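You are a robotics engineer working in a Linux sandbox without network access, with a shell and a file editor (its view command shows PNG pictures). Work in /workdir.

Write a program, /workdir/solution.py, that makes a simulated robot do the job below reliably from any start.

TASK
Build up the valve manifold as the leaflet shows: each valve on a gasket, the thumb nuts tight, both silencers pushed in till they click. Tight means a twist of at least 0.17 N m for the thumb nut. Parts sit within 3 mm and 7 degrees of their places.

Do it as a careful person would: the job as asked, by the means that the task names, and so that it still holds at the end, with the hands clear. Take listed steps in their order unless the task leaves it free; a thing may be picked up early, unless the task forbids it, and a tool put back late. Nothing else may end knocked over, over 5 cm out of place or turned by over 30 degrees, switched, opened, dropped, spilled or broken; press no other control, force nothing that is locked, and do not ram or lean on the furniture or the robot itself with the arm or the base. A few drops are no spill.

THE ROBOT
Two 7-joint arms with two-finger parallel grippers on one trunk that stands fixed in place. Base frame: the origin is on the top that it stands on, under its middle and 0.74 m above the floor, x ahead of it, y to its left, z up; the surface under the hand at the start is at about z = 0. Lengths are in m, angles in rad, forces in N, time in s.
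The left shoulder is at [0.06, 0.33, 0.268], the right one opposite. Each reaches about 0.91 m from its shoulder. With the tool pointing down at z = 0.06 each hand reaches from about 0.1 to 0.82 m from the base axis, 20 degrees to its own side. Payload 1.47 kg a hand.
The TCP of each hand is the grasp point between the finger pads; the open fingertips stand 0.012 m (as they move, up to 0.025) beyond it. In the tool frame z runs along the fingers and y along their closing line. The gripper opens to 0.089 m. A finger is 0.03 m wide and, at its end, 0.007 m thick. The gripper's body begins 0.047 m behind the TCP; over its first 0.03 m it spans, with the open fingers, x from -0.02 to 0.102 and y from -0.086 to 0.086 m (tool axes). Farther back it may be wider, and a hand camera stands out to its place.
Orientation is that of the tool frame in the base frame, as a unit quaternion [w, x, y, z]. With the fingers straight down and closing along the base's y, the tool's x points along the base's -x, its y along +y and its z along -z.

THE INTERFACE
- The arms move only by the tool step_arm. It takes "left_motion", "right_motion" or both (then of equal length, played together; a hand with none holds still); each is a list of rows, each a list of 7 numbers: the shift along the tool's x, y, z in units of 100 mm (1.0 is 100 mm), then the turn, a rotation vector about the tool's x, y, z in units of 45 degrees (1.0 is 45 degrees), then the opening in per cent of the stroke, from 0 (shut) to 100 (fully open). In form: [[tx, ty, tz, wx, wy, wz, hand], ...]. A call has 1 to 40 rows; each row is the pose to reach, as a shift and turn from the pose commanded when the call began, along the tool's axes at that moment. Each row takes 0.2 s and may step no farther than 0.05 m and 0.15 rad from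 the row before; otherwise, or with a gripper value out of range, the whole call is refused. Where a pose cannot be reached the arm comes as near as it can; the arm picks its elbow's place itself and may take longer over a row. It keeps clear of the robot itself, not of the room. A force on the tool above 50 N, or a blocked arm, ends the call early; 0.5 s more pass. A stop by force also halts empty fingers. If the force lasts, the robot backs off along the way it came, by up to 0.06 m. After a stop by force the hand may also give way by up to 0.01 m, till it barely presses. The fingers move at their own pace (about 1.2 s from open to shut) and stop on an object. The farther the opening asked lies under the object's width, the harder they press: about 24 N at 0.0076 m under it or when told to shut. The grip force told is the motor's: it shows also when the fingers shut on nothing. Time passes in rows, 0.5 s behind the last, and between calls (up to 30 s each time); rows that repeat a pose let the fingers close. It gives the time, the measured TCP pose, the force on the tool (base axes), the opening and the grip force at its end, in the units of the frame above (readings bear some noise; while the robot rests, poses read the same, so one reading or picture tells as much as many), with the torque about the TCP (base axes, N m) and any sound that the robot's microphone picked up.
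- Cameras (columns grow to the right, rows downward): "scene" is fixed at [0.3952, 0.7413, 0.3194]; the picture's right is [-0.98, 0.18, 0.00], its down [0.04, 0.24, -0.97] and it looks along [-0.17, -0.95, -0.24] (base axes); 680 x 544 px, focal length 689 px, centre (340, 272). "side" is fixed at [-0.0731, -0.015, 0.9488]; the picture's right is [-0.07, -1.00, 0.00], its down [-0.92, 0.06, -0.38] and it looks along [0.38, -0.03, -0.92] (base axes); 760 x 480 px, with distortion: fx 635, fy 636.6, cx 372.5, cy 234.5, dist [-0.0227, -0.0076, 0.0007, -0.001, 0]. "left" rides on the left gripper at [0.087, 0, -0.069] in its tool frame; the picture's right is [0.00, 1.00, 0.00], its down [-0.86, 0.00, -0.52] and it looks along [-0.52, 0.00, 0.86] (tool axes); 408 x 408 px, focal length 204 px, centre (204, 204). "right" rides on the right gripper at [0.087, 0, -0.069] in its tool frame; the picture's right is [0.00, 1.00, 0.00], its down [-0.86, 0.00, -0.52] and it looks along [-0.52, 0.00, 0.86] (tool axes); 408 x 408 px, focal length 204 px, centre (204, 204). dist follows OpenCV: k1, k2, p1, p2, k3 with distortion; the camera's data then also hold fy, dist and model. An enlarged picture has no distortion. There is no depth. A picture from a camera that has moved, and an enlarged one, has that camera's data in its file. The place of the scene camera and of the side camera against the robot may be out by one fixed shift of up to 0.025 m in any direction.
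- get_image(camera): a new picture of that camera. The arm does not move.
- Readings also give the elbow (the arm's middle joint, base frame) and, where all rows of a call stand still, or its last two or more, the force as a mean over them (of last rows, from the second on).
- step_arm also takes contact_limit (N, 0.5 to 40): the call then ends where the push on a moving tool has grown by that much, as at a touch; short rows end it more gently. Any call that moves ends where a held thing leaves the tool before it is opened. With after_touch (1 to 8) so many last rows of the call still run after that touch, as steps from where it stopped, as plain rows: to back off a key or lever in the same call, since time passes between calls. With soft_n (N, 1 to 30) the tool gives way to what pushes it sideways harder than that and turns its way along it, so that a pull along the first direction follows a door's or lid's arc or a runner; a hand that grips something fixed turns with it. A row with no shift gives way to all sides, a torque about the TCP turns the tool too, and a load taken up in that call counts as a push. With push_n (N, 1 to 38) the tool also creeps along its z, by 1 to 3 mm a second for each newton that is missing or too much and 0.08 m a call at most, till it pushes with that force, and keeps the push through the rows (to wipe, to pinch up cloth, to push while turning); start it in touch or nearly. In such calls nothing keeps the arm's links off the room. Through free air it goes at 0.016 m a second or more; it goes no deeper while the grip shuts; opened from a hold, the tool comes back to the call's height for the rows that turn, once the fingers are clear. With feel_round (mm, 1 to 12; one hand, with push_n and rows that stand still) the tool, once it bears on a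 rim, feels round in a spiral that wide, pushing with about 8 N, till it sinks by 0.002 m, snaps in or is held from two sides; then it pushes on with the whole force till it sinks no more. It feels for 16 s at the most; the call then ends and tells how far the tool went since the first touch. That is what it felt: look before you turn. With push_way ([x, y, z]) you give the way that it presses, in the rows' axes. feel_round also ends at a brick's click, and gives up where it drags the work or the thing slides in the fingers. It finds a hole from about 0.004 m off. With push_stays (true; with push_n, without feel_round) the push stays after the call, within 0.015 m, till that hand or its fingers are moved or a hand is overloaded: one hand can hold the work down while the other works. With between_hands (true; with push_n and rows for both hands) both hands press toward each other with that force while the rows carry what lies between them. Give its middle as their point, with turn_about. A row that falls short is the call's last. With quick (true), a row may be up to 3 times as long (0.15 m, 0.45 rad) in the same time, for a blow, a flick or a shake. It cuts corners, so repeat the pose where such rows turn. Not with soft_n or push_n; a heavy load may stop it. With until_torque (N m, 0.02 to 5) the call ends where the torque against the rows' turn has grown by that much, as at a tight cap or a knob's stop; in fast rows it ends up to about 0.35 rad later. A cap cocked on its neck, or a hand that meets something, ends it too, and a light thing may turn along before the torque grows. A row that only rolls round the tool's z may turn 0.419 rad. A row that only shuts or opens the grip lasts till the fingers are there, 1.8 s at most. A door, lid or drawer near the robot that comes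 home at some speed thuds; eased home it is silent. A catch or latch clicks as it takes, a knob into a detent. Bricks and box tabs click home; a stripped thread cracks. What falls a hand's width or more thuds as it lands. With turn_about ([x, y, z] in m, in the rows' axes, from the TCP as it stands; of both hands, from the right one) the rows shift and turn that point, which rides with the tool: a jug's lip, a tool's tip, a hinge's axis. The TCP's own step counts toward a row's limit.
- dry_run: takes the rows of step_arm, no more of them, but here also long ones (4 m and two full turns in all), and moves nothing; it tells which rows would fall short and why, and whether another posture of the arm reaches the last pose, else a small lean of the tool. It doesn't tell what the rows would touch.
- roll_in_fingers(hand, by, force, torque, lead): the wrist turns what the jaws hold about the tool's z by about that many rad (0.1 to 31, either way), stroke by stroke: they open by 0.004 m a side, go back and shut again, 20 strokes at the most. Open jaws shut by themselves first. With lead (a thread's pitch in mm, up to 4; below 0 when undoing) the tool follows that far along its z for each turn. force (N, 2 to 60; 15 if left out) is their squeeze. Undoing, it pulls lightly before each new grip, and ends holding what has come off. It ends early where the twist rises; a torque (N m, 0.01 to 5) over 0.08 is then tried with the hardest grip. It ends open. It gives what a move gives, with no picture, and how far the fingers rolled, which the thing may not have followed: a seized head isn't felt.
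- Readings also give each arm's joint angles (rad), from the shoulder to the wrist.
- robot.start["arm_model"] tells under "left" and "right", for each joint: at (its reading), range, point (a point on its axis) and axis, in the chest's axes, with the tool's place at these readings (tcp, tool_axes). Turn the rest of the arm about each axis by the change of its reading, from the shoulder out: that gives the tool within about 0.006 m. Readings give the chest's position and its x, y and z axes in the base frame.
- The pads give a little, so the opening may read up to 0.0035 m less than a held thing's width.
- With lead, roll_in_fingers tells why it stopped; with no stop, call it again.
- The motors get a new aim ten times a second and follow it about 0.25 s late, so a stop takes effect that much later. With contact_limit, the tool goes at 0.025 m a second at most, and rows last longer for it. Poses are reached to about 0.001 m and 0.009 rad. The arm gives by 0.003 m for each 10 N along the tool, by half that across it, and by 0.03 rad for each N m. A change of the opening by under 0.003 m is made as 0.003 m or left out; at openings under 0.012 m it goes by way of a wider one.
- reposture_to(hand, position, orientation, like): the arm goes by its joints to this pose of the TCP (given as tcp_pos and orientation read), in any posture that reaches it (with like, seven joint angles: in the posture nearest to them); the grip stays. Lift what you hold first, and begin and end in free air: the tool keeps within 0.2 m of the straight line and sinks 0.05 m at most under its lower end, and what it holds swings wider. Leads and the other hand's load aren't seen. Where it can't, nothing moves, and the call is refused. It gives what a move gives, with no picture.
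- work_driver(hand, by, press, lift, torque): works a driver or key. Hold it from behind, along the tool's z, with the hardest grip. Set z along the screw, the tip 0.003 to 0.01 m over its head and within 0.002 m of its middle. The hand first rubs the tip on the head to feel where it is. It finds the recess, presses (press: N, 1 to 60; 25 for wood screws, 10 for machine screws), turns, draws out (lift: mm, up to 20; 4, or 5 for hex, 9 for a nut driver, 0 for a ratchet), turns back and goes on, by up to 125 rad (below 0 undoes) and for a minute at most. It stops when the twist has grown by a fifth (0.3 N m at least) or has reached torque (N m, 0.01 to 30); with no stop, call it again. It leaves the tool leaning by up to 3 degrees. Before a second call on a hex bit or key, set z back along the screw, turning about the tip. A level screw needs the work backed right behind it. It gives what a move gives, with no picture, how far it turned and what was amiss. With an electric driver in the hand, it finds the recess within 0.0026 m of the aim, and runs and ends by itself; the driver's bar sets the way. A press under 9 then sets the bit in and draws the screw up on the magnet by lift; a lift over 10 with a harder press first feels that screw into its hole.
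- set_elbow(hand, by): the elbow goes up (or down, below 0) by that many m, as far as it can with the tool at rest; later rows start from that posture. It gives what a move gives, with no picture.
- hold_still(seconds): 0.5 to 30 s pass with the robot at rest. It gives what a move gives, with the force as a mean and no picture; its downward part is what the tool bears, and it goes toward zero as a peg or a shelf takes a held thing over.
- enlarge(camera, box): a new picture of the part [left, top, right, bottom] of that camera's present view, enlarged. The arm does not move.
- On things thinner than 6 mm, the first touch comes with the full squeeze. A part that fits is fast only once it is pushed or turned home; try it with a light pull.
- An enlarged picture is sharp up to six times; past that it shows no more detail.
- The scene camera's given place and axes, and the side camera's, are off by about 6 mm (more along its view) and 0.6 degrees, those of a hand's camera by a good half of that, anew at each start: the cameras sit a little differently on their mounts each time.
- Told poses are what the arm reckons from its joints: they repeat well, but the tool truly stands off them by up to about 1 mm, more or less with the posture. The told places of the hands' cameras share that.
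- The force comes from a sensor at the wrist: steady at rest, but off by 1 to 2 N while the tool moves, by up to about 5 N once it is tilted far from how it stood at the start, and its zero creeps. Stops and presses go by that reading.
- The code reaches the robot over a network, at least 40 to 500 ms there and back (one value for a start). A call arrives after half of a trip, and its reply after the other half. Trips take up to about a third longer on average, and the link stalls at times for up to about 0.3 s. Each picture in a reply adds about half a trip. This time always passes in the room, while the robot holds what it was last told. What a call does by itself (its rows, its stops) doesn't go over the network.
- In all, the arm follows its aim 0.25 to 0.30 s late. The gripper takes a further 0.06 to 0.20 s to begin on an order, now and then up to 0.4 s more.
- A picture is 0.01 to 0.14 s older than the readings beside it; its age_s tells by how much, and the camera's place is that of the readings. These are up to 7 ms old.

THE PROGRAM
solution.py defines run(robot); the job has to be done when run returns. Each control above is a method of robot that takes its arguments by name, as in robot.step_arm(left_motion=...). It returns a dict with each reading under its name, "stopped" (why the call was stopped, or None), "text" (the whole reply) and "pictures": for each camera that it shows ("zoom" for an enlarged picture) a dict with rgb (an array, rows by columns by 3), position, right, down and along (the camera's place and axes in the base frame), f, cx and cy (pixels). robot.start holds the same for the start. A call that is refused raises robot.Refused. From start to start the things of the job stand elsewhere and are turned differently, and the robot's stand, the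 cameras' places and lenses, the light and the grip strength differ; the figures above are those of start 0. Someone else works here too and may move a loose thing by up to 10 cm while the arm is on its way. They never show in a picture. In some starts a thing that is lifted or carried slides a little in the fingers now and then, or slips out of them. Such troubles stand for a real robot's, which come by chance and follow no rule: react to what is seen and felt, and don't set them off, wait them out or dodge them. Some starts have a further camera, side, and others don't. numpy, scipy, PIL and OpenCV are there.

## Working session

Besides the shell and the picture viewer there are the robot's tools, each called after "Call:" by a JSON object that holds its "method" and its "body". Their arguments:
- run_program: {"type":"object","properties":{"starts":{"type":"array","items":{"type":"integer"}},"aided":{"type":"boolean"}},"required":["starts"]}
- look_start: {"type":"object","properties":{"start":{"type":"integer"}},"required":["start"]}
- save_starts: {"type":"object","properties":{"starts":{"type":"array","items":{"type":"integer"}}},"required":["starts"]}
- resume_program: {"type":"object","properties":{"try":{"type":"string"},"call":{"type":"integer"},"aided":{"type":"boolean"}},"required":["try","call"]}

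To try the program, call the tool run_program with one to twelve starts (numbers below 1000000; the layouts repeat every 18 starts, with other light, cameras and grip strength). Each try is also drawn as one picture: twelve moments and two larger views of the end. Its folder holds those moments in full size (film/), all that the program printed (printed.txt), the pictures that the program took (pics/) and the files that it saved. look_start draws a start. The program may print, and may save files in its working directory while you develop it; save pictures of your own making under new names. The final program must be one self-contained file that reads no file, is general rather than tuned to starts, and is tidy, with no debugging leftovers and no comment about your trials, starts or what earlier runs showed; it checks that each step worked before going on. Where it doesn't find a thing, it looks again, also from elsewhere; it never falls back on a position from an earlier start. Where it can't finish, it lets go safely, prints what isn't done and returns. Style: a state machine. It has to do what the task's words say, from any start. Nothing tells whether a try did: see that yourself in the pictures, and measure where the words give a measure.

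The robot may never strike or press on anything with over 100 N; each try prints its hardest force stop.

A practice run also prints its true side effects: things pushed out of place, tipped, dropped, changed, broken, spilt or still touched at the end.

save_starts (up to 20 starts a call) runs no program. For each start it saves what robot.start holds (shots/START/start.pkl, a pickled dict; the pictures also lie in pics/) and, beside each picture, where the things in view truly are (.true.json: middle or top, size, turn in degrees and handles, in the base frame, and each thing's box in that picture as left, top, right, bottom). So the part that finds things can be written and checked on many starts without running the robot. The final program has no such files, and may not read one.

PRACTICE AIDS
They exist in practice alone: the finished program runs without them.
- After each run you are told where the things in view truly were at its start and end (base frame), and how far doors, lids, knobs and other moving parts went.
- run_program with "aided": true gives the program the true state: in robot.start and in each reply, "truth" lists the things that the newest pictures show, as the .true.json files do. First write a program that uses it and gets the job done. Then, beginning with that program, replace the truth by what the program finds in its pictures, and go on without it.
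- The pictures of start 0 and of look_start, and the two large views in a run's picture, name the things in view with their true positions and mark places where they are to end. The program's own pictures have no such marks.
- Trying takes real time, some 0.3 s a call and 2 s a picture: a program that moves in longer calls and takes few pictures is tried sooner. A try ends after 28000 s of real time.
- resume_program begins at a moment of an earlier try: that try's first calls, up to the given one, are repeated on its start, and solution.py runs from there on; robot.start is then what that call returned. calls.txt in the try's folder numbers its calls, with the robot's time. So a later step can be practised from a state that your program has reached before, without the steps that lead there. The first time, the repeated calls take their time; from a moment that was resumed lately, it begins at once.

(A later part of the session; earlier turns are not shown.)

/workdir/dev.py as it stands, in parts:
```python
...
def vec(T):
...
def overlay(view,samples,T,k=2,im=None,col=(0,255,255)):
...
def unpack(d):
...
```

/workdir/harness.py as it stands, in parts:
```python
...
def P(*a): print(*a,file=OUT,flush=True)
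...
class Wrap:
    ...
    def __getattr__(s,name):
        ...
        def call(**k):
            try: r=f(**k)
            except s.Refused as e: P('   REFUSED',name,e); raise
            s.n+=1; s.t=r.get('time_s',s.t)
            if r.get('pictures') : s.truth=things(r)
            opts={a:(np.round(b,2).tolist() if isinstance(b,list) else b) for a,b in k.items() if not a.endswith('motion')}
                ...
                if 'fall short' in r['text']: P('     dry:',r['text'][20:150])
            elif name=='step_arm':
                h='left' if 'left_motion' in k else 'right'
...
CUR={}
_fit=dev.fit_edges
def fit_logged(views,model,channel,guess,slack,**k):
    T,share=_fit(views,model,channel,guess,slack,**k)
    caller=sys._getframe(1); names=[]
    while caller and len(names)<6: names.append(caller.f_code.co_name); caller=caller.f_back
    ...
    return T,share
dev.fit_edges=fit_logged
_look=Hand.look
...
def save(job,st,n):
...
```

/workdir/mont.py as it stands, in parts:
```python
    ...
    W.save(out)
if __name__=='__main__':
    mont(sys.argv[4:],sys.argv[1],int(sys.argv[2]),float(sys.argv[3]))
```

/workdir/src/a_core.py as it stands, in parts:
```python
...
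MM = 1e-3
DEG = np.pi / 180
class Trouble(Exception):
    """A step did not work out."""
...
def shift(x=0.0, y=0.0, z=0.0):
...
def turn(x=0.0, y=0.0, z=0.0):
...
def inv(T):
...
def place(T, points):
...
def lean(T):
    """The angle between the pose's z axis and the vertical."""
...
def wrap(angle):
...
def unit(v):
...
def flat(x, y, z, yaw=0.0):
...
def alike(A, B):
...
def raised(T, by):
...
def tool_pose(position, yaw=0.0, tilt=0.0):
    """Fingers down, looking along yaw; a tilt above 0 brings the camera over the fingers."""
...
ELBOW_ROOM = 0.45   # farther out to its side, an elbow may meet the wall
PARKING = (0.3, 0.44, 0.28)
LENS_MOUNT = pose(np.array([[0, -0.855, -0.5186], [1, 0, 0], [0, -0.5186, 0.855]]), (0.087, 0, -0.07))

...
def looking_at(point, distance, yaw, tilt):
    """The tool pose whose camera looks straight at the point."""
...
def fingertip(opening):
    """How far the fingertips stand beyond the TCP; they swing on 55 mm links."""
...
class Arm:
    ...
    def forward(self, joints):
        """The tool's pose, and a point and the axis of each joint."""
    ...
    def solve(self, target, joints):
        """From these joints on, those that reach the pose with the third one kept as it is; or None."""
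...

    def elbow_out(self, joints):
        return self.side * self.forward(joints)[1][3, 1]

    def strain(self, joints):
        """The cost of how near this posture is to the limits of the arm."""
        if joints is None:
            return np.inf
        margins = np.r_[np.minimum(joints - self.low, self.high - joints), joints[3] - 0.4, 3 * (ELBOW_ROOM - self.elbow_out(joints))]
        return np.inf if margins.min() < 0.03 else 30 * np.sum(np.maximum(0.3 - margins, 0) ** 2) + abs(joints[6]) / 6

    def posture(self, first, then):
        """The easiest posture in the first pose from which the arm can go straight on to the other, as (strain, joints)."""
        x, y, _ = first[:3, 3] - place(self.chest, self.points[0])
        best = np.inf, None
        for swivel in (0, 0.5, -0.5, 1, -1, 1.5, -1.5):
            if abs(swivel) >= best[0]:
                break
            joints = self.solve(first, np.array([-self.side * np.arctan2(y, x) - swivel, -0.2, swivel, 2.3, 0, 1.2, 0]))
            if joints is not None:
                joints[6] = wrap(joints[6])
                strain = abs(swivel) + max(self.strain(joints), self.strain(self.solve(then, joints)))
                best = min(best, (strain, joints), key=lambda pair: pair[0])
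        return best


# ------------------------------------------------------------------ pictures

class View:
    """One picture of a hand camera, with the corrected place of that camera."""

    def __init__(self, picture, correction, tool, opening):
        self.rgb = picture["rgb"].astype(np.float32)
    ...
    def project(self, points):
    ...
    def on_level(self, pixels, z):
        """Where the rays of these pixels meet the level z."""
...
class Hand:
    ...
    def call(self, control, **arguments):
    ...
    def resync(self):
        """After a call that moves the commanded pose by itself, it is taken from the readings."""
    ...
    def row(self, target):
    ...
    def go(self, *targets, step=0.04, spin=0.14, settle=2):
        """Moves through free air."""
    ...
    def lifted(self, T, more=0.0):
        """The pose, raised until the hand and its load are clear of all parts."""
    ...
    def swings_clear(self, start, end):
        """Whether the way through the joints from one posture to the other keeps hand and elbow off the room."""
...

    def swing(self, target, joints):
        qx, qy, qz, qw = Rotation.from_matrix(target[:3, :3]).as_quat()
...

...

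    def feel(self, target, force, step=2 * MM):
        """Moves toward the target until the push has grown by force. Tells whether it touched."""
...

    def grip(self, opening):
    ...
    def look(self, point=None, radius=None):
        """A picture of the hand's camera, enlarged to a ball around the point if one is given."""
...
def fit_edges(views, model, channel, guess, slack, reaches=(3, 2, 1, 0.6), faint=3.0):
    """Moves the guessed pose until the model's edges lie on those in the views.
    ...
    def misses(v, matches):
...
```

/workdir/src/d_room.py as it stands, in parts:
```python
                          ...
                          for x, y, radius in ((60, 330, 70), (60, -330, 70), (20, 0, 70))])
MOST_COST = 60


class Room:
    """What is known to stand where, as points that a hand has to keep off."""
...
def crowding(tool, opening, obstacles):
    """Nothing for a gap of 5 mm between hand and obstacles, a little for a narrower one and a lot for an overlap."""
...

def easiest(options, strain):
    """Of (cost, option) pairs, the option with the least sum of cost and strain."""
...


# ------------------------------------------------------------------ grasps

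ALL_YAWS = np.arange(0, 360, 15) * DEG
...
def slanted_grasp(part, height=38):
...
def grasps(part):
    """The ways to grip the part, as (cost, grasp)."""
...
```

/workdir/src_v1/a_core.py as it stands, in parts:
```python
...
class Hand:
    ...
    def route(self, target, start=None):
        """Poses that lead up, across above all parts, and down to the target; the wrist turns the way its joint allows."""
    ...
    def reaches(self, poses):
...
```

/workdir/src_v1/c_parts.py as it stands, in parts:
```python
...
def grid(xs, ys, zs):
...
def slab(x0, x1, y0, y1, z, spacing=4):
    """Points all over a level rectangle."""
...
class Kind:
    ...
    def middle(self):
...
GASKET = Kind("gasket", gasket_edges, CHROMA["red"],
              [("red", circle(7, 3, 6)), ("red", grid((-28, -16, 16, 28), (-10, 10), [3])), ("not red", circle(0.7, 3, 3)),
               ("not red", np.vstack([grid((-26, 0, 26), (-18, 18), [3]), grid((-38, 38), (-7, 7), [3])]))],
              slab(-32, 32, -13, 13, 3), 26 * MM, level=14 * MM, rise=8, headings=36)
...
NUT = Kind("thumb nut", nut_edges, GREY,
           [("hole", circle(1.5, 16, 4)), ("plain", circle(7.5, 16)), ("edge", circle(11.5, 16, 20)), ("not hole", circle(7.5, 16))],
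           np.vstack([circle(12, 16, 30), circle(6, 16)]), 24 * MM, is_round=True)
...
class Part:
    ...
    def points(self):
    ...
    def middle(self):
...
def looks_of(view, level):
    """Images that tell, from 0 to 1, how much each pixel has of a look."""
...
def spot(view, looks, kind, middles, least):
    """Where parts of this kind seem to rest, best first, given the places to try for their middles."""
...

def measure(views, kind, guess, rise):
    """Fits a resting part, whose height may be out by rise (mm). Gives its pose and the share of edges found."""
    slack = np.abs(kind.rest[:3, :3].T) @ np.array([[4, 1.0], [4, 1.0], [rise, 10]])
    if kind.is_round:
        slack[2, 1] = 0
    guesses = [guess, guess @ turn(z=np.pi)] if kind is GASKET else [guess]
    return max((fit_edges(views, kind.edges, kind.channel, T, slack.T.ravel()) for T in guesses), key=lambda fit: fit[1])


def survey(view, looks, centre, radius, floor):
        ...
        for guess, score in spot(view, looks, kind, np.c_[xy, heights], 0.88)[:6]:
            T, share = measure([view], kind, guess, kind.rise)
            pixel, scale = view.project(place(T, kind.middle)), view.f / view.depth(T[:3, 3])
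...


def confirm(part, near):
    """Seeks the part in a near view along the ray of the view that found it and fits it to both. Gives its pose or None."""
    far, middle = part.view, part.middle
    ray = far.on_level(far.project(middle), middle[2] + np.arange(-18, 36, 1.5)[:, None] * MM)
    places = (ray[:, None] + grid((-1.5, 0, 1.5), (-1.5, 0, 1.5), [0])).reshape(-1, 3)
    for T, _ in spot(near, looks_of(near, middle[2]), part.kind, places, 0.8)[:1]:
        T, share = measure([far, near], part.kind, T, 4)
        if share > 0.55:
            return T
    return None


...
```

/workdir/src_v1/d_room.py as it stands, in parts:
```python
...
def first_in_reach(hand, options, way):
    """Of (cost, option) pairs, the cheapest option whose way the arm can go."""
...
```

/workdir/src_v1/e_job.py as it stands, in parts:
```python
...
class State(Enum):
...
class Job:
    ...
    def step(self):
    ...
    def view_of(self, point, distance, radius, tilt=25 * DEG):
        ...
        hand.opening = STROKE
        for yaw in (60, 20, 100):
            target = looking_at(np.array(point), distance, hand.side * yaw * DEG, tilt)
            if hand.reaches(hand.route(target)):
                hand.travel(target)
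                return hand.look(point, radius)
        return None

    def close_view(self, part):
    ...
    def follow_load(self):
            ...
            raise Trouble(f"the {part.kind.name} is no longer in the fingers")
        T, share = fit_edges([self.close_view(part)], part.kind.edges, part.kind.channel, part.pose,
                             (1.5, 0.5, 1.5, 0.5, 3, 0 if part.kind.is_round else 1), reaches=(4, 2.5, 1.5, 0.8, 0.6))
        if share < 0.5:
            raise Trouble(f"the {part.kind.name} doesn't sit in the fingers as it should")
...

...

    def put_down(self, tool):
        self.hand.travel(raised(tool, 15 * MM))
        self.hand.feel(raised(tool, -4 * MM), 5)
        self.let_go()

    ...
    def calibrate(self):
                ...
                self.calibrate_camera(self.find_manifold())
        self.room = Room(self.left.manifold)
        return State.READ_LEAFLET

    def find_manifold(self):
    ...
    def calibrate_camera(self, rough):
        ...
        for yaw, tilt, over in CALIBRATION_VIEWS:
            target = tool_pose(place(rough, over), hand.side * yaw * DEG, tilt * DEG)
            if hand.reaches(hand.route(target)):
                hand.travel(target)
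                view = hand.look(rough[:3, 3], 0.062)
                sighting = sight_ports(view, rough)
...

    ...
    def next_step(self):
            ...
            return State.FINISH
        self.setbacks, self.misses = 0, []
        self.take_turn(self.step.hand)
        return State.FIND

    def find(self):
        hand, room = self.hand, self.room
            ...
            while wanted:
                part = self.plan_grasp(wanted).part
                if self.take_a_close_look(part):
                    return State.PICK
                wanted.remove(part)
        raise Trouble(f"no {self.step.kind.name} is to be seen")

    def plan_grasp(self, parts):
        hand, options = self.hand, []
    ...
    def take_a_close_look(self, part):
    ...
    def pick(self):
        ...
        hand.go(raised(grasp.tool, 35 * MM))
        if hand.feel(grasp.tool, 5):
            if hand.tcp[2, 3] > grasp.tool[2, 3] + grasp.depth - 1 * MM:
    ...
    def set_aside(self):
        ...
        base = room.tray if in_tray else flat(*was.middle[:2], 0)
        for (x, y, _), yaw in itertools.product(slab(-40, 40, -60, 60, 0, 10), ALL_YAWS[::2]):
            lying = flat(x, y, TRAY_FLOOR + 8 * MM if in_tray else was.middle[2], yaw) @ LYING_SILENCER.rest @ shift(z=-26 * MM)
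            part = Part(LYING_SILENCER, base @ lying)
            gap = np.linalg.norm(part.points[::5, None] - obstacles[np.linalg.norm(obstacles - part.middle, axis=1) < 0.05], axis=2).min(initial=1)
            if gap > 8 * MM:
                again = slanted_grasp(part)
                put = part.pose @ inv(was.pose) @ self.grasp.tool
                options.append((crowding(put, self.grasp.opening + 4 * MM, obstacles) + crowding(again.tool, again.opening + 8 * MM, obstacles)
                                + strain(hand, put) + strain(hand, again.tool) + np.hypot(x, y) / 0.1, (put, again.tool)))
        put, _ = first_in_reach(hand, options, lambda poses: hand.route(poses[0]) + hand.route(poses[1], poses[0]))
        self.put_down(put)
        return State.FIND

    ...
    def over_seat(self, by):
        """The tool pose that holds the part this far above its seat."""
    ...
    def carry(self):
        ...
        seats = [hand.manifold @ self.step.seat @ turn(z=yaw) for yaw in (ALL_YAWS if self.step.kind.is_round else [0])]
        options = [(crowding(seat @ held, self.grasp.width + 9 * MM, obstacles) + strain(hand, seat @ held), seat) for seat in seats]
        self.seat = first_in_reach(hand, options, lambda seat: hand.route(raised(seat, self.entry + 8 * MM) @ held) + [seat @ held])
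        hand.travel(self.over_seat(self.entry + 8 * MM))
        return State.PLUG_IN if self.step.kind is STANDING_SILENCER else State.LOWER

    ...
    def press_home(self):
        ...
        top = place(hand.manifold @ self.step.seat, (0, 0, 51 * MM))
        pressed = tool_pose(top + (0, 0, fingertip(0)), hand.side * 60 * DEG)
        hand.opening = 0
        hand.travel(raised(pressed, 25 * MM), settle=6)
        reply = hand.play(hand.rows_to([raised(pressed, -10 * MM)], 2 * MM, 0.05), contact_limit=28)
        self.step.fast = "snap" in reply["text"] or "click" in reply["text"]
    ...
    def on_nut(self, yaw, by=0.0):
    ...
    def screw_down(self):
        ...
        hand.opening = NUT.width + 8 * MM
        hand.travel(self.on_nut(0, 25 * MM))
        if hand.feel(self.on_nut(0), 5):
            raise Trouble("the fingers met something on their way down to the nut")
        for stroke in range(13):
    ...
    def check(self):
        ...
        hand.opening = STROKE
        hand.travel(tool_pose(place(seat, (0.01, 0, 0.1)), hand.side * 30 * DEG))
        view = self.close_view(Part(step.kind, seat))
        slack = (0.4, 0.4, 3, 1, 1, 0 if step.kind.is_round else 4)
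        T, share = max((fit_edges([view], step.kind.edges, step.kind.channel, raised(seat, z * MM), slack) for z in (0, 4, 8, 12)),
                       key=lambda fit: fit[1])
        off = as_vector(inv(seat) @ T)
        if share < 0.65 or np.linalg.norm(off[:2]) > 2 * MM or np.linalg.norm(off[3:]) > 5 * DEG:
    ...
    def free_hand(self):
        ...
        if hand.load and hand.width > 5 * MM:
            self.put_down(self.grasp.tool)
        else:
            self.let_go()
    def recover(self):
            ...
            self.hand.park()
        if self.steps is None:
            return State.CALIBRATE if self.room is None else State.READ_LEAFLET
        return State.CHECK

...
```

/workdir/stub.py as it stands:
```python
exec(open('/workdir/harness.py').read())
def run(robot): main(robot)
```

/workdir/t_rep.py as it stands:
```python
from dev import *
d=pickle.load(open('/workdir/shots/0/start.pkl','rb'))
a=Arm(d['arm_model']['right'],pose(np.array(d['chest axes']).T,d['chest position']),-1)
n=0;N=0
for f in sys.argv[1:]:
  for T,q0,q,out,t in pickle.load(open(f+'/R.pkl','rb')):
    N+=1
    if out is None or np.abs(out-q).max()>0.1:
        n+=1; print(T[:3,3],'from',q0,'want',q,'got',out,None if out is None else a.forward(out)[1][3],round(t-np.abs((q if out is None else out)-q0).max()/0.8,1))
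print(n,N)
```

```bash
cd /workdir; python3 t_rep.py runs/024_start19; grep -h "DESC\|no way to its" runs/024_start19/o.txt | cut -c1-260
```

```text
[ 0.31 -0.23  0.18] from [ 0.79 -0.42  0.    2.61 -0.01  0.95 -2.42] want [ 1.4  -0.05 -0.5   2.4  -0.56  1.62  2.69] got [ 1.17 -0.04 -0.27  2.4  -0.55  1.61  2.69] [ 0.09 -0.3   0.56] 0.2
[ 0.29 -0.16  0.13] from [ 1.43  0.25 -1.06  2.1   0.09  1.89  2.96] want [ 0.83 -0.01  0.    2.37 -0.24  1.36  2.84] got [ 0.96 -0.01 -0.12  2.37 -0.24  1.35  2.85] [ 0.09 -0.29  0.56] 0.8
[ 0.25 -0.41  0.12] from [ 0.96 -0.01 -0.12  2.37 -0.24  1.36  2.85] want [-1.41 -1.56  1.    2.96  1.01  1.66 -1.02] got None None -4.8
[ 0.3  -0.19  0.15] from [ 1.06  0.1   0.09  2.17 -0.42  1.36  2.58] want [ 0.33 -0.06  0.    2.35  0.23  1.43 -2.84] got [ 0.55 -0.06 -0.21  2.34  0.22  1.43 -2.83] [ 0.09 -0.32  0.56] 0.0
[ 0.32 -0.26  0.13] from [ 0.95 -0.42 -0.01  2.77 -0.01  0.79 -1.98] want [-0.73 -1.53  1.    3.09  1.4   1.45  1.81] got None None -4.7
[ 0.31 -0.11  0.15] from [ 0.95 -0.48 -0.01  2.73 -0.01  0.89 -1.98] want [ 1.24  0.05  0.    2.4  -0.77  1.41  2.56] got [ 1.09  0.04  0.15  2.4  -0.78  1.42  2.57] [ 0.08 -0.27  0.56] 0.3
[0.28 0.09 0.15] from [ 0.66 -0.41  0.01  2.89  1.46  0.85 -2.3 ] want [ 1.09  0.1   0.    2.16  0.    0.88 -2.92] got [ 0.94  0.1   0.16  2.15 -0.02  0.88 -2.91] [ 0.1  -0.26  0.55] 0.5
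[ 0.21 -0.04  0.13] from [ 0.6  -0.35  0.02  2.71  0.01  0.78 -1.6 ] want [ 0.96 -0.04  0.    2.38  0.22  1.18  0.41] got [ 0.85 -0.04  0.11  2.38  0.23  1.19  0.4 ] [ 0.08 -0.3   0.56] 0.6
[ 0.18 -0.12  0.15] from [ 0.84 -0.09  0.11  2.35  0.23  1.26  0.41] want [ 0.18  0.08  0.5   2.34  0.33  1.63 -2.83] got [ 0.29  0.07  0.39  2.34  0.33  1.63 -2.84] [ 0.12 -0.29  0.56] 0.4
[ 0.34 -0.12  0.18] from [-0.13  0.04 -0.01  2.31  0.46  1.67 -2.74] want [ 1.13  0.09  0.    2.26 -0.71  1.52  2.54] got [ 1.01  0.09  0.12  2.26 -0.72  1.52  2.54] [ 0.1  -0.26  0.56] 0.2
[0.27 0.09 0.15] from [ 0.    0.09  0.41  2.25  0.43  1.66 -2.72] want [ 1.11  0.09  0.    2.17  0.    0.88 -0.36] got [ 0.99  0.09  0.12  2.17 -0.01  0.88 -0.36] [ 0.1  -0.26  0.56] 0.5
[0.33 0.02 0.13] from [-0.6  -1.07  1.01  2.82  0.9   1.25  2.51] want [ 0.72 -0.07  0.    2.64  1.91  0.63 -2.47] got [ 0.6  -0.07  0.13  2.64  1.92  0.65 -2.48] [ 0.08 -0.31  0.56] 0.2
[0.21 0.03 0.12] from [ 0.08 -0.23 -0.01  2.43  0.13  1.53 -2.95] want [ 1.17 -0.12  0.    2.49 -0.    0.76  2.37] got [ 1.04 -0.11  0.13  2.49  0.02  0.77  2.36] [ 0.06 -0.31  0.57] 0.2
[ 0.24 -0.01  0.13] from [-0.85 -0.87  0.99  2.74  0.56  1.48  2.62] want [ 1.25 -0.02  0.    2.37 -0.38  1.08  2.43] got [ 1.11 -0.02  0.14  2.36 -0.38  1.09  2.43] [ 0.07 -0.28  0.56] 0.6
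14 125
TROUBLE [ 0.31 -0.43  0.08] -77 55 [ 0.52  0.98 -1.5   2.23  0.87  2.11  2.87] [-0.59 -0.61  0.02  2.96  0.62  0.65  1.65] the right arm finds no way to its pose
TROUBLE [ 0.23 -0.44  0.08] 147 -24 [-0.58 -0.43  0.    2.73 -0.    1.26 -0.01] [ 0.84  1.21  0.07  0.58  0.25  2.27 -2.76] the right arm finds no way to its pose
TROUBLE [ 0.26 -0.32  0.08] 11 55 [ 1.1   0.19 -1.    2.38  0.03  1.61  2.97] [ 1.19 -0.09  0.04  2.42 -0.15  1.21 -0.26] the right arm finds no way to its pose
TROUBLE [ 0.27 -0.44  0.08] -37 55 [ 0.76  1.12 -1.5   2.18  0.6   2.01  2.39] [-0.48 -0.3  -0.04  2.67  0.25  1.34 -2.82] the right arm finds no way to its pose
TROUBLE [ 0.3  -0.18  0.08] 37 35 [ 2.02  0.42 -1.5   2.29  0.27  1.45  2.76] [ 0.68 -0.44  0.    2.7   0.    0.88 -1.81] the right arm finds no way to its pose
```

```bash
cd /workdir; python3 - <<'E'
s=open('src/a_core.py').read()
a=s.index('    def elbow_out(self, joints):'); b=s.index('# ------------------------------------------------------------------ pictures')
s=s[:a]+'''    def elbow_out(self, joints):
        return self.side * self.forward(joints)[1][3, 1]

    def strain(self, joints):
        """The cost of how near this posture is to the limits of the arm and how far its elbow leans."""
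        if joints is None:
            return np.inf
        shoulder, elbow, wrist = self.forward(joints)[1][[1, 3, 5]]
        aside = abs(unit(np.cross(wrist - shoulder, (0, 0, 1))) @ (elbow - shoulder))
        margins = np.r_[np.minimum(joints - self.low, self.high - joints), joints[1] + 1.3, joints[3] - 0.4, 3.11 - joints[3],
                        3 * (ELBOW_ROOM - self.side * elbow[1]), 3 * (0.22 - aside)]
        if margins.min() < 0.03:
            return np.inf
        return 30 * np.sum(np.maximum(0.25 - margins, 0) ** 2) + aside / 0.1 + abs(joints[6]) / 6

    def posture(self, first, then):
        """The easiest posture in the first pose from which the arm can go straight on to the other, as (strain, joints)."""
        x, y, _ = first[:3, 3] - place(self.chest, self.points[0])
        best = np.inf, None
        for swivel in (0, 0.5, -0.5, 1, -1, 1.5, -1.5):
            if abs(swivel) >= best[0]:
                break
            joints = self.solve(first, np.array([-self.side * np.arctan2(y, x) - swivel, -0.2, swivel, 2.3, 0, 1.2, 0]))
            if joints is not None:
                joints[6] = wrap(joints[6])
                strain = abs(swivel) / 2 + max(self.strain(joints), self.strain(self.solve(then, joints)))
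                best = min(best, (strain, joints), key=lambda pair: pair[0])
        return best


'''+s[b:]
a=s.index('    def swing(self, target'); b=s.index('    def feel(self, target')
s=s[:a]+'''    def swing_over(self, target):
        """Goes up, and through the joints to above the target. Tells whether it found a way."""
        for more in np.arange(0, 0.2, 0.025):
            start, end = self.lifted(self.aim, more), self.lifted(target, more)
            first, last = self.arm.solve(start, self.joints), self.arm.posture(end, target)[1]
            if first is not None and last is not None and self.swings_clear(first, last):
                break
        else:
            return False
        self.go(start, settle=0)
        qx, qy, qz, qw = Rotation.from_matrix(end[:3, :3]).as_quat()
        try:
            reply = self.call("reposture_to", hand=self.name, position=list(end[:3, 3]), orientation=[qw, qx, qy, qz], like=list(last))
        except Trouble:
            return False
        self.resync()
        if reply["stopped"]:
            raise Trouble(f"the {self.name} hand was stopped: {reply['stopped']}")
        return True

    def travel(self, target, above=0.0, settle=2):
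        """Goes across all parts and comes down to above the target. Tells whether the arm reaches the target."""
        hub = tool_pose(np.multiply(HUB, (1, self.side, 1)), self.side * np.pi)
        if self.strain(target) < np.inf and (self.swing_over(target) or self.swing_over(hub) and self.swing_over(target)):
            if "fall short" not in self.call("dry_run", **{f"{self.name}_motion": [self.row(target)]})["text"]:
                self.go(raised(target, above), settle=settle)
                return True
        self.out_of_reach.append(target)
        return False

    def reach(self, options, above=0.0, settle=2):
        """Travels to the easiest of the options, which are (cost, target, ...), and gives it without its cost."""
        options = sorted(options, key=lambda option: option[0])
        while True:
            least, best = MOST_COST, None
            for option in itertools.takewhile(lambda option: option[0] < least, options):
                total = option[0] + self.strain(option[1])
                if total < least:
                    least, best = total, option
            if best is None:
                raise Trouble(f"the {self.name} arm reaches none of the poses that would do")
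            if self.travel(best[1], above, settle):
                return best[1:]

    def park(self):
        self.out_of_reach.clear()
        self.reach([(0, tool_pose(np.multiply(PARKING, (1, self.side, 1)), self.side * yaw * DEG)) for yaw in (90, 45, 135)], settle=0)

'''+s[b:]
s=s.replace("PARKING = (0.3, 0.44, 0.28)\n","PARKING, HUB = (0.32, 0.44, 0.28), (0.33, 0.12, 0.2)  # y toward the hand's own side\nMOST_COST = 60\n")
open('src/a_core.py','w').write(s)

s=open('src/d_room.py').read()
a=s.index('def easiest'); b=s.index('# ------------------------------------------------------------------ grasps')
s=s[:a]+s[b:]
s=s.replace("MOST_COST = 60\n","")
open('src/d_room.py','w').write(s)

s=open('src/e_job.py').read()
def rep(a,b):
    global s
    assert s.count(a)==1,(s.count(a),a)
    s=s.replace(a,b)
rep('''        for yaw in (60, 20, 100):
            target = looking_at(np.array(point), distance, hand.side * yaw * DEG, tilt)
            if hand.reaches(hand.route(target)):
                hand.travel(target)
                return hand.look(point, radius)
''','''        for yaw in (60, 20, 100):
            if hand.travel(looking_at(np.array(point), distance, hand.side * yaw * DEG, tilt)):
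                return hand.look(point, radius)
''')
rep('''    def put_down(self, tool):
        self.hand.travel(raised(tool, 15 * MM))
        self.hand.feel(raised(tool, -4 * MM), 5)
''','''    def put_down(self, options):
        tool, = self.hand.reach(options, 15 * MM)
        self.hand.feel(raised(tool, -4 * MM), 5)
''')
rep('''            target = tool_pose(place(rough, over), hand.side * yaw * DEG, tilt * DEG)
            if hand.reaches(hand.route(target)):
                hand.travel(target)
''','''            if hand.travel(tool_pose(place(rough, over), hand.side * yaw * DEG, tilt * DEG)):
''')
rep('''        self.room = Room(self.left.manifold)
''','''        self.room = Room(self.left.manifold)
        self.left.tall_things = self.right.tall_things = self.room.fixed
''')
rep('''                part = self.plan_grasp(wanted).part
                if self.take_a_close_look(part):
                    return State.PICK
                wanted.remove(part)
''','''                part = self.hover(wanted, 70 * MM).part
                T = confirm(part, self.close_view(part))
                if T is not None:
                    part.pose = T
                    return State.PICK
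                wanted.remove(part)
''')
a=s.index('    def plan_grasp'); b=s.index('        if hand.feel(grasp.tool, 5):')
s=s[:a]+'''    def hover(self, parts, above):
        """Chooses a grasp for one of the parts and brings the hand over it."""
        options = []
        for part in parts:
            obstacles = self.room.obstacles(but=part)
            for cost, grasp in grasps(part):
                tried = sum(alike(grasp.tool, miss) for miss in self.misses)
                options.append((cost + crowding(grasp.tool, grasp.opening, obstacles) + 3 * tried, grasp.tool, grasp))
        _, self.grasp = self.hand.reach(options, above)
        return self.grasp

    def pick(self):
        hand, part = self.hand, self.grasp.part
        grasp = self.hover([part], 65 * MM)
        self.misses.append(grasp.tool)
        hand.grip(grasp.opening)
        hand.go(raised(grasp.tool, 35 * MM))
'''+s[b:]
a=s.index('        for (x, y, _), yaw in itertools.product(slab(-40'); b=s.index('        return State.FIND\n\n    # -------------------------------------------------------------- building')
s=s[:a]+'''        for (x, y, _), yaw in itertools.product(slab(-40, 40, -60, 60, 0, 10), ALL_YAWS[::2]):
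            lying = flat(x, y, TRAY_FLOOR + 8 * MM if in_tray else was.middle[2], yaw) @ LYING_SILENCER.rest @ shift(z=-26 * MM)
            part = Part(LYING_SILENCER, base @ lying)
            gap = np.linalg.norm(part.points[::5, None] - obstacles[np.linalg.norm(obstacles - part.middle, axis=1) < 0.05], axis=2).min(initial=1)
            if gap > 8 * MM:
                again = slanted_grasp(part)
                put = part.pose @ inv(was.pose) @ self.grasp.tool
                cost = crowding(put, self.grasp.opening + 4 * MM, obstacles) + crowding(again.tool, again.opening + 8 * MM, obstacles)
                options.append((cost + np.hypot(x, y) / 0.1, put, again.tool))
        options.sort(key=lambda option: option[0])
        self.put_down([(cost + 2 * hand.strain(again), put) for cost, put, again in options[:300]])
'''+s[b:]
rep('''        options = [(crowding(seat @ held, self.grasp.width + 9 * MM, obstacles) + strain(hand, seat @ held), seat) for seat in seats]
        self.seat = first_in_reach(hand, options, lambda seat: hand.route(raised(seat, self.entry + 8 * MM) @ held) + [seat @ held])
        hand.travel(self.over_seat(self.entry + 8 * MM))
''','''        options = [(crowding(seat @ held, self.grasp.width + 9 * MM, obstacles), seat @ held, seat) for seat in seats]
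        _, self.seat = hand.reach(options, self.entry + 8 * MM)
''')
rep('''        pressed = tool_pose(top + (0, 0, fingertip(0)), hand.side * 60 * DEG)
        hand.opening = 0
        hand.travel(raised(pressed, 25 * MM), settle=6)
''','''        hand.opening = 0
        pressed, = hand.reach([(0, tool_pose(top + (0, 0, fingertip(0)), hand.side * yaw * DEG)) for yaw in (30, 60, 90)], 25 * MM, 6)
''')
rep('''        hand.travel(self.on_nut(0, 25 * MM))
        if hand.feel(self.on_nut(0), 5):
''','''        on_nut, = hand.reach([(0, self.on_nut(0))], 25 * MM)
        if hand.feel(on_nut, 5):
''')
rep('''        hand.travel(tool_pose(place(seat, (0.01, 0, 0.1)), hand.side * 30 * DEG))
''','''        hand.reach([(abs(yaw - 30) / 20, tool_pose(place(seat, (0.01, 0, 0.1)), hand.side * yaw * DEG)) for yaw in (30, 60, 0)])
''')
rep('''            self.put_down(self.grasp.tool)
''','''            self.put_down([(0, self.grasp.tool)])
''')
rep('''        self.setbacks, self.misses = 0, []
''','''        self.setbacks, self.misses = 0, []
        self.step.hand.out_of_reach.clear()
''')
rep('''        if self.steps is None:
            return State.CALIBRATE if self.room is None else State.READ_LEAFLET
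''','''        if self.steps is None:
            return State.GET_READY if self.room is None else State.READ_LEAFLET
''')
open('src/e_job.py','w').write(s)
E
cp stub.py solution.py; python3 - <<'E'
import pickle,glob,numpy as np
for f in sorted(glob.glob('/workdir/shots/*/start.pkl')):
    d=pickle.load(open(f,'rb')); print(f.split('/')[-2],d['left_tcp_pos'],d['right_tcp_pos'],d['left_joint angles'],d['right_joint angles'],d['right_elbow'][1])
E
```

```text
0 [0.3794, 0.0968, 0.3047] [0.3774, -0.2686, 0.3664] [0.855, -0.288, -0.195, 2.11, -0.058, 1.314, -2.459] [1.288, -0.771, -0.684, 2.094, -0.461, 1.679, -2.435] -0.507
1 [0.5103, 0.0126, 0.3283] [0.1984, -0.7057, 0.3114] [0.269, 0.279, 0.421, 1.426, -0.113, 1.459, -2.454] [-1.285, -0.267, 0.059, 2.079, 0.016, 1.33, 1.909] -0.303
10 [0.3904, 0.2486, 0.3218] [0.3718, -0.1245, 0.3341] [1.422, -0.805, -0.798, 2.183, -0.543, 1.583, -2.342] [1.004, -0.382, -0.342, 2.089, -0.126, 1.417, -2.436] -0.3932
11 [0.3195, -0.0257, 0.3662] [0.2012, -0.7049, 0.366] [0.831, -0.122, 0.101, 1.778, 0.012, 1.485, -2.213] [-1.196, -0.257, -0.014, 1.911, -0.003, 1.487, 1.934] -0.3091
12 [0.4579, -0.0643, 0.2363] [0.195, -0.7071, 0.3315] [0.663, 0.302, 0.136, 1.635, -0.044, 1.208, -2.334] [-1.162, -0.267, -0.056, 2.019, -0.016, 1.388, 1.929] -0.3069
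13 [0.3655, 0.1407, 0.322] [0.3616, -0.1498, 0.3592] [1.07, -0.45, -0.41, 2.164, -0.178, 1.398, -2.414] [1.005, -0.459, -0.354, 2.072, -0.154, 1.504, -2.445] -0.412
14 [0.3882, 0.0543, 0.3267] [0.4882, -0.4292, 0.3269] [0.618, -0.176, 0.073, 1.948, 0.016, 1.365, -2.456] [-1.037, -0.19, 0.733, 1.904, 0.129, 1.381, 2.803] -0.2971
15 [0.5003, 0.0735, 0.3518] [0.4059, -0.2739, 0.2834] [0.094, 0.127, 0.473, 1.548, -0.058, 1.48, -2.571] [1.461, -0.892, -0.913, 2.248, -0.663, 1.548, -2.344] -0.541
16 [0.4182, 0.1984, 0.2973] [0.4599, -0.2022, 0.2608] [0.674, -0.344, -0.274, 2.175, -0.096, 1.3, -2.702] [1.63, -0.515, -1.119, 2.121, -0.478, 1.297, -2.435] -0.451
17 [0.4624, -0.015, 0.3396] [0.0702, -0.7306, 0.2616] [0.546, 0.187, 0.185, 1.494, -0.035, 1.464, -2.409] [-1.51, -0.251, -0.033, 2.206, -0.009, 1.187, 1.604] -0.308
2 [0.4015, 0.2301, 0.2628] [0.3788, -0.0984, 0.3648] [1.304, -0.648, -0.819, 2.313, -0.471, 1.333, -2.424] [0.922, -0.29, -0.244, 1.936, -0.068, 1.487, -2.45] -0.3651
3 [0.403, 0.228, 0.2882] [0.4255, -0.1841, 0.3062] [0.646, -0.431, -0.298, 2.267, -0.127, 1.292, -2.731] [1.45, -0.497, -0.862, 2.1, -0.379, 1.395, -2.419] -0.4438
4 [0.4462, 0.1218, 0.2771] [0.3761, -0.2693, 0.3063] [0.901, -0.14, -0.382, 2.042, -0.054, 1.23, -2.601] [1.248, -0.815, -0.73, 2.281, -0.508, 1.534, -2.424] -0.5179
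5 [0.4084, 0.2172, 0.2714] [0.3743, -0.1165, 0.345] [0.651, -0.393, -0.291, 2.285, -0.117, 1.236, -2.723] [1.066, -0.365, -0.382, 2.04, -0.134, 1.442, -2.416] -0.3909
6 [0.4497, 0.2504, 0.3171] [0.3573, -0.1611, 0.3559] [1.203, -0.44, -0.817, 2.059, -0.321, 1.403, -2.651] [1.115, -0.522, -0.44, 2.107, -0.213, 1.513, -2.402] -0.434
7 [0.4813, 0.1042, 0.3053] [0.4103, -0.2143, 0.3197] [0.4, -0.005, 0.093, 1.826, 0.0, 1.321, -2.649] [1.375, -0.6, -0.798, 2.128, -0.419, 1.47, -2.423] -0.47
8 [0.3823, 0.0825, 0.3433] [0.5495, -0.3306, 0.3427] [0.646, -0.246, 0.009, 1.967, 0.002, 1.417, -2.489] [1.827, -0.501, -1.477, 1.642, -0.499, 1.553, -2.766] -0.4489
9 [0.3809, 0.0922, 0.3016] [0.4043, -0.2247, 0.2746] [0.848, -0.276, -0.185, 2.108, -0.051, 1.304, -2.457] [1.347, -0.648, -0.829, 2.271, -0.471, 1.367, -2.409] -0.483
```

```bash
cd /workdir; cat show.py; cat > viewfit.py <<'E'
from dev import *
from PIL import Image
def tile(run,idx,size=500):
    L=pickle.load(open(f'runs/{run}/log.pkl','rb')); out=[]
    for i in idx:
        e=L[i]; v=unpack(e['view']); k=size/v.rgb.shape[1]; im=None
        fits=e.get('fits',[])
        im=cv2.resize(v.rgb.clip(0,255).astype(np.uint8),None,fx=k,fy=k,interpolation=cv2.INTER_CUBIC)
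        if fits:
            name,T,share,guess=max(fits,key=lambda f:f[2])
            im=overlay(v,globals()[name],T,k,im)
        cv2.putText(im,f"{i} {e['tag']}",(4,16),0,0.5,(255,255,0),1)
        out.append(im[:size,:size])
    return out
if __name__=='__main__':
    ims=[]
    for a in sys.argv[1:]:
        run,idx=a.split(':'); ims+=tile(run,[int(i) for i in idx.split(',')])
    n=min(3,len(ims)); ims+=[np.zeros_like(ims[0])]*(-len(ims)%n)
    Image.fromarray(np.vstack([np.hstack(ims[i:i+n]) for i in range(0,len(ims),n)])).save('v/fit.png')
E
python3 viewfit.py 021_start21:56,57,73,74,76,77
```

```text
import pickle,sys,numpy as np
from PIL import Image, ImageDraw
def sheet(ims,out,cols=4,size=None,labels=None):
    ims=[Image.fromarray(np.ascontiguousarray(i)).convert('RGB') for i in ims]
    if size: ims=[i.resize((size,int(size*i.size[1]/i.size[0])),Image.LANCZOS) for i in ims]
    w=max(i.size[0] for i in ims);h=max(i.size[1] for i in ims)
    W=Image.new('RGB',(w*cols,h*((len(ims)+cols-1)//cols)))
    for k,i in enumerate(ims):
        ImageDraw.Draw(i).text((2,2),str(labels[k] if labels else k),fill=(255,0,255))
        W.paste(i,((k%cols)*w,(k//cols)*h))
    W.save(out)
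```

View /workdir/v/fit.png

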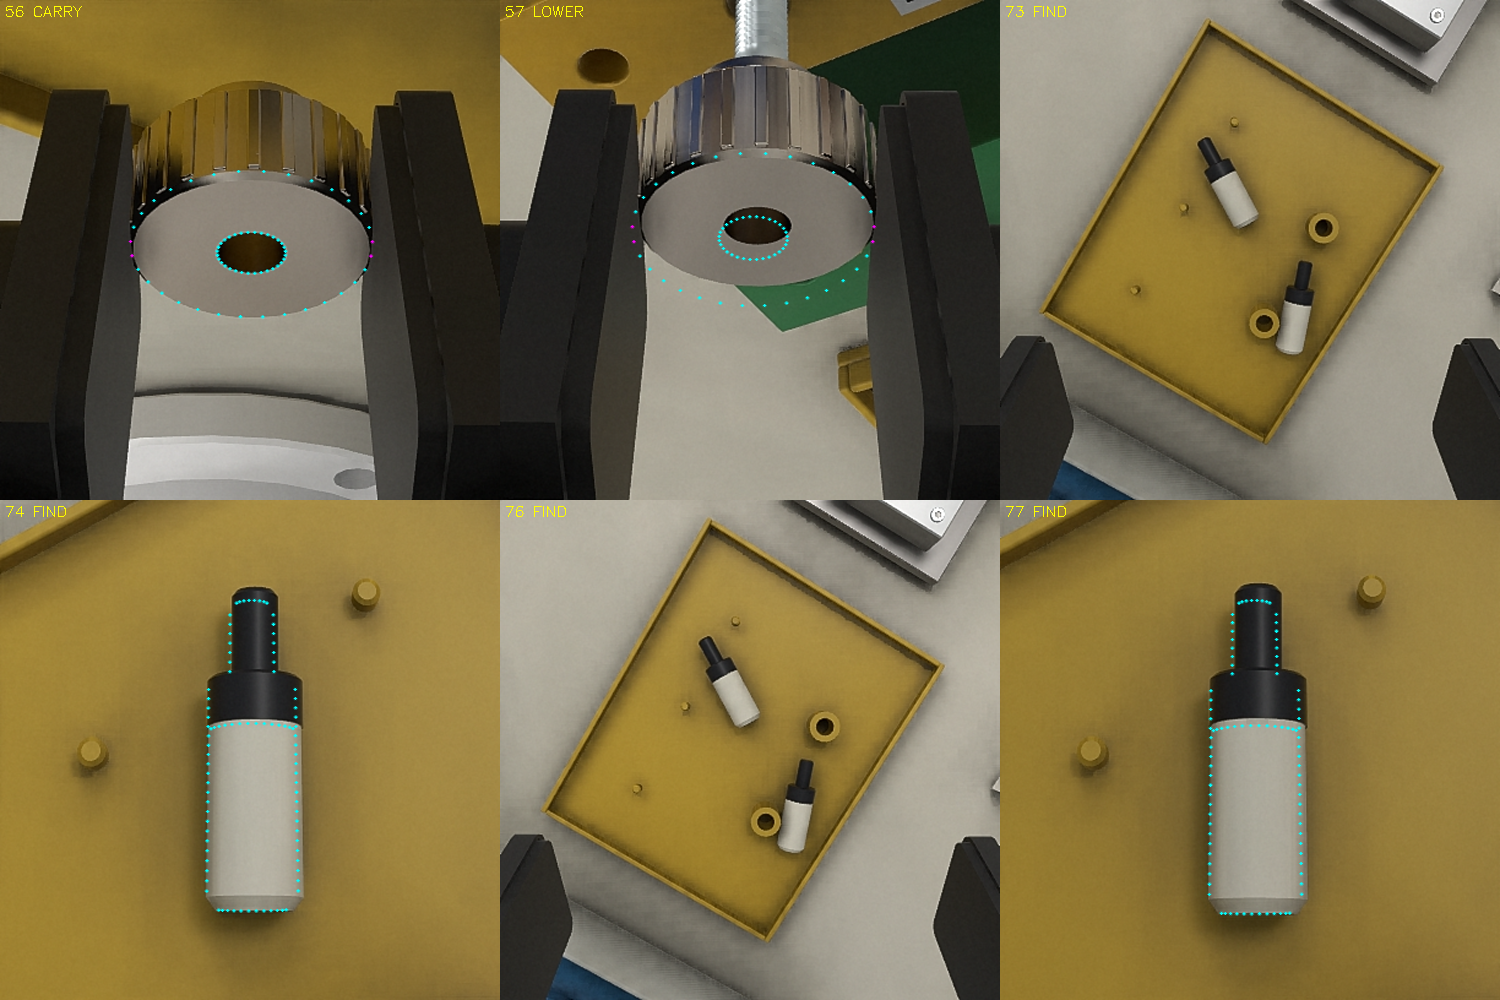

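```bash
cd /workdir; python3 - <<'E'
def edit(path,*pairs):
    s=open(path).read()
    for a,b in pairs:
        assert s.count(a)==1,(s.count(a),a)
        s=s.replace(a,b)
    open(path,'w').write(s)
import inspect
open('ed.py','w').write('''def edit(path,*pairs):
    s=open(path).read()
    for a,b in pairs:
        assert s.count(a)==1,(s.count(a),a)
        s=s.replace(a,b)
    open(path,'w').write(s)
''')
edit('src/c_parts.py',
('''def measure(views, kind, guess, rise):
    """Fits a resting part, whose height may be out by rise (mm). Gives its pose and the share of edges found."""
    slack = np.abs(kind.rest[:3, :3].T) @ np.array([[4, 1.0], [4, 1.0], [rise, 10]])
    if kind.is_round:
        slack[2, 1] = 0
    guesses = [guess, guess @ turn(z=np.pi)] if kind is GASKET else [guess]
    return max((fit_edges(views, kind.edges, kind.channel, T, slack.T.ravel()) for T in guesses), key=lambda fit: fit[1])
''','''def best_fit(views, kind, guesses, slack):
    """Fits the part from each guess. Gives the pose with the largest share of edges found, and that share."""
    slack = np.multiply(slack, (1, 1, 1, 1, 1, not kind.is_round))
    return max((fit_edges(views, kind.edges, kind.channel, T, slack) for T in guesses), key=lambda fit: fit[1])


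def measure(views, kind, guesses, rise):
    """Fits a resting part, whose height may be out by rise (mm)."""
    slack = np.abs(kind.rest[:3, :3].T) @ np.array([[4, 1.0], [4, 1.0], [rise, 10]])
    ways_round = (0, np.pi) if kind is GASKET else (0,)
    return best_fit(views, kind, [T @ turn(z=angle) for T in guesses for angle in ways_round], slack.T.ravel())
'''),
("measure([view], kind, guess, kind.rise)","measure([view], kind, [guess], kind.rise)"),
('''    ray = far.on_level(far.project(middle), middle[2] + np.arange(-18, 36, 1.5)[:, None] * MM)
    places = (ray[:, None] + grid((-1.5, 0, 1.5), (-1.5, 0, 1.5), [0])).reshape(-1, 3)
    for T, _ in spot(near, looks_of(near, middle[2]), part.kind, places, 0.8)[:1]:
        T, share = measure([far, near], part.kind, T, 4)
        if share > 0.55:
            return T
    return None
''','''    ray = far.on_level(far.project(middle), middle[2] + np.arange(-18, 36, 1.5)[:, None] * MM)
    places = (ray[:, None] + grid((-1.5, 0, 1.5), (-1.5, 0, 1.5), [0])).reshape(-1, 3)
    guesses = [T for T, _ in spot(near, looks_of(near, middle[2]), part.kind, places, 0.8)[:1]]
    if not guesses:
        return None
    T, share = measure([far, near], part.kind, guesses + [part.pose], 4)
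    return T if share > 0.55 else None
'''))
edit('src/e_job.py',
('''        T, share = fit_edges([self.close_view(part)], part.kind.edges, part.kind.channel, part.pose,
                             (1.5, 0.5, 1.5, 0.5, 3, 0 if part.kind.is_round else 1), reaches=(4, 2.5, 1.5, 0.8, 0.6))
''','''        view, slack = self.close_view(part), (1.5, 0.5, 1.5, 0.5, 3, 1)
        T, share = best_fit([view], part.kind, [part.pose], slack)
        if share < 0.85:
            slid = [hand.tcp @ shift(x, 0, z) @ hand.load.pose for x, _, z in grid((0, -3, 3), [0], (0, 3, -3, 6))]
            T, share = best_fit([view], part.kind, slid, slack)
'''),
('''        slack = (0.4, 0.4, 3, 1, 1, 0 if step.kind.is_round else 4)
        T, share = max((fit_edges([view], step.kind.edges, step.kind.channel, raised(seat, z * MM), slack) for z in (0, 4, 8, 12)),
                       key=lambda fit: fit[1])
''','''        T, share = best_fit([view], step.kind, [raised(seat, z * MM) for z in (0, 4, 8, 12)], (0.4, 0.4, 3, 1, 1, 4))
'''))
edit('harness.py',
('''_fit=dev.fit_edges
def fit_logged(views,model,channel,guess,slack,**k):
    T,share=_fit(views,model,channel,guess,slack,**k)
''','''_fit=dev.best_fit
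def fit_logged(views,kind,guesses,slack,**k):
    T,share=_fit(views,kind,guesses,slack,**k); model=kind.edges; guess=guesses[0]
'''),
("dev.fit_edges=fit_logged","dev.best_fit=fit_logged"),
('''            elif name=='step_arm':''','''            elif name=='reposture_to':
                h=k['hand']; dq=np.abs(np.array(r[h+'_joint angles'])-k['like']).max()
                EL.append((s.n,h,r[h+'_tcp_pos'],r[h+'_elbow'],r[h+'_joint angles'],CUR.get('state')))
                if dq>0.4 or r['stopped']: P(f'   #{s.n} REPOSTURE',np.array(k['like']),r[h+'_joint angles'],r[h+'_tcp_pos'],r['stopped'])
            elif name=='step_arm':'''))
E
cat > t_fl.py <<'E'
from dev import *
L=pickle.load(open('runs/021_start21/log.pkl','rb'))
e=L[57]; v=unpack(e['view']); g=e['fits'][0][3]; held=inv(v.tool)@g
for x,_,z in grid((0,-3,3),[0],(0,3,-3,6)):
    T,s=best_fit([v],NUT,[v.tool@shift(x,0,z)@held],(1.5,0.5,1.5,0.5,3,1)); print(x,z,round(s,2),vec(inv(v.tool)@T)[:3],(place(T,NUT.middle)*1e3),round(lean(T)/DEG,1))
print([t for t in e['truth'] if 'nut' in t['name']])
E
python3 t_fl.py
```

```text
0.0 0.0 0.23 [ 2.88  0.26 33.58] [252.69  10.87  99.76] 1.8
0.0 0.003 0.97 [ 3.14  0.51 36.62] [252.23   9.59  96.72] 2.0
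0.0 -0.003 0.33 [ 2.89  0.05 30.49] [252.62  11.19 102.8 ] 0.6
0.0 0.006 0.95 [ 1.77  0.49 37.98] [251.49   8.35  95.64] 1.5
-0.003 0.0 0.23 [-0.38 -0.05 33.49] [250.63   8.   100.46] 0.6
-0.003 0.003 0.17 [-1.22  0.1  35.5 ] [250.06   6.71  98.63] 0.4
-0.003 -0.003 0.23 [-0.99 -0.08 29.48] [250.66   8.1  104.51] 0.5
-0.003 0.006 0.97 [ 0.27  0.44 39.45] [250.66   7.03  94.47] 0.9
0.003 0.0 0.98 [ 5.72  0.5  34.08] [253.56  11.92  98.73] 3.2
0.003 0.003 0.97 [ 4.41  0.52 35.38] [252.89  10.73  97.7 ] 2.6
0.003 -0.003 0.27 [ 5.66  0.06 30.36] [254.13  13.76 102.41] 1.4
0.003 0.006 0.28 [ 5.48 -0.02 38.86] [253.21  12.42  94.09] 1.8
[{'name': 'thumb nut', 'centre': [0.253, 0.06, 0.072], 'size': [0.024, 0.024, 0.016], 'yaw': -10.0, 'tilt': 0, 'foot_top_z': [0.064, 0.08]}, {'name': 'thumb nut', 'centre': [0.253, 0.011, 0.088], 'size': [0.024, 0.024, 0.016], 'yaw': 118.0, 'tilt': 4, 'foot_top_z': [0.079, 0.097]}, {'name': 'thumb nut', 'centre': [0.231, -0.294, 0.013], 'size': [0.024, 0.024, 0.016], 'yaw': 116.0, 'tilt': 0, 'foot_top_z': [0.005, 0.021]}]
```

```bash
cd /workdir; python3 - <<'E'
from ed import edit
edit('src/c_parts.py',
('''def best_fit(views, kind, guesses, slack):
    """Fits the part from each guess. Gives the pose with the largest share of edges found, and that share."""
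    slack = np.multiply(slack, (1, 1, 1, 1, 1, not kind.is_round))
    return max((fit_edges(views, kind.edges, kind.channel, T, slack) for T in guesses), key=lambda fit: fit[1])
''','''def best_fit(views, kind, guesses, slack, enough=1.0):
    """Fits the part from one guess after another. Gives the pose with the largest share of edges found, and that share."""
    slack, best = np.multiply(slack, (1, 1, 1, 1, 1, not kind.is_round)), (None, -1.0)
    for guess in guesses:
        best = max(best, fit_edges(views, kind.edges, kind.channel, guess, slack), key=lambda fit: fit[1])
        if best[1] >= enough:
            break
    return best
'''))
edit('src/e_job.py',
('''        view, slack = self.close_view(part), (1.5, 0.5, 1.5, 0.5, 3, 1)
        T, share = best_fit([view], part.kind, [part.pose], slack)
        if share < 0.85:
            slid = [hand.tcp @ shift(x, 0, z) @ hand.load.pose for x, _, z in grid((0, -3, 3), [0], (0, 3, -3, 6))]
            T, share = best_fit([view], part.kind, slid, slack)
''','''        slid = [raised(hand.tcp @ shift(x * MM) @ hand.load.pose, -z * MM) for x in (0, -3, 3) for z in (0, 3, 6, -3)]
        T, share = best_fit([self.close_view(part)], part.kind, slid, (1.5, 0.5, 1.5, 0.5, 3, 1), enough=0.8)
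'''))
E
cat > summ.py <<'E'
import sys,re,pickle,numpy as np,glob
for d in sys.argv[1:]:
    o=open(d+'/o.txt').read().splitlines()
    E=pickle.load(open(d+'/elbow.pkl','rb'))
    ey=min(e[3][1] for e in E[3:] if e[1]=='right')
    grips=[float(l.split('width')[1].split()[1]) for l in o if l.startswith('   grasp')]
    print('==',d,o[-1],'elbow',round(ey,2),'grip',np.median(grips) if grips else None,'picks',len(grips),'aside',sum(l.startswith('SET_ASIDE') for l in o),'press',sum(l.startswith('PRESS_HOME') for l in o))
    for i,l in enumerate(o):
        if l.startswith(('PRINT','Traceback')) or 'REPOSTURE' in l or 'REFUSED' in l or 'dry:' in l or 'leant' in l: print('  ',i+1,l[:170])
E
```

```text
(no output)
```

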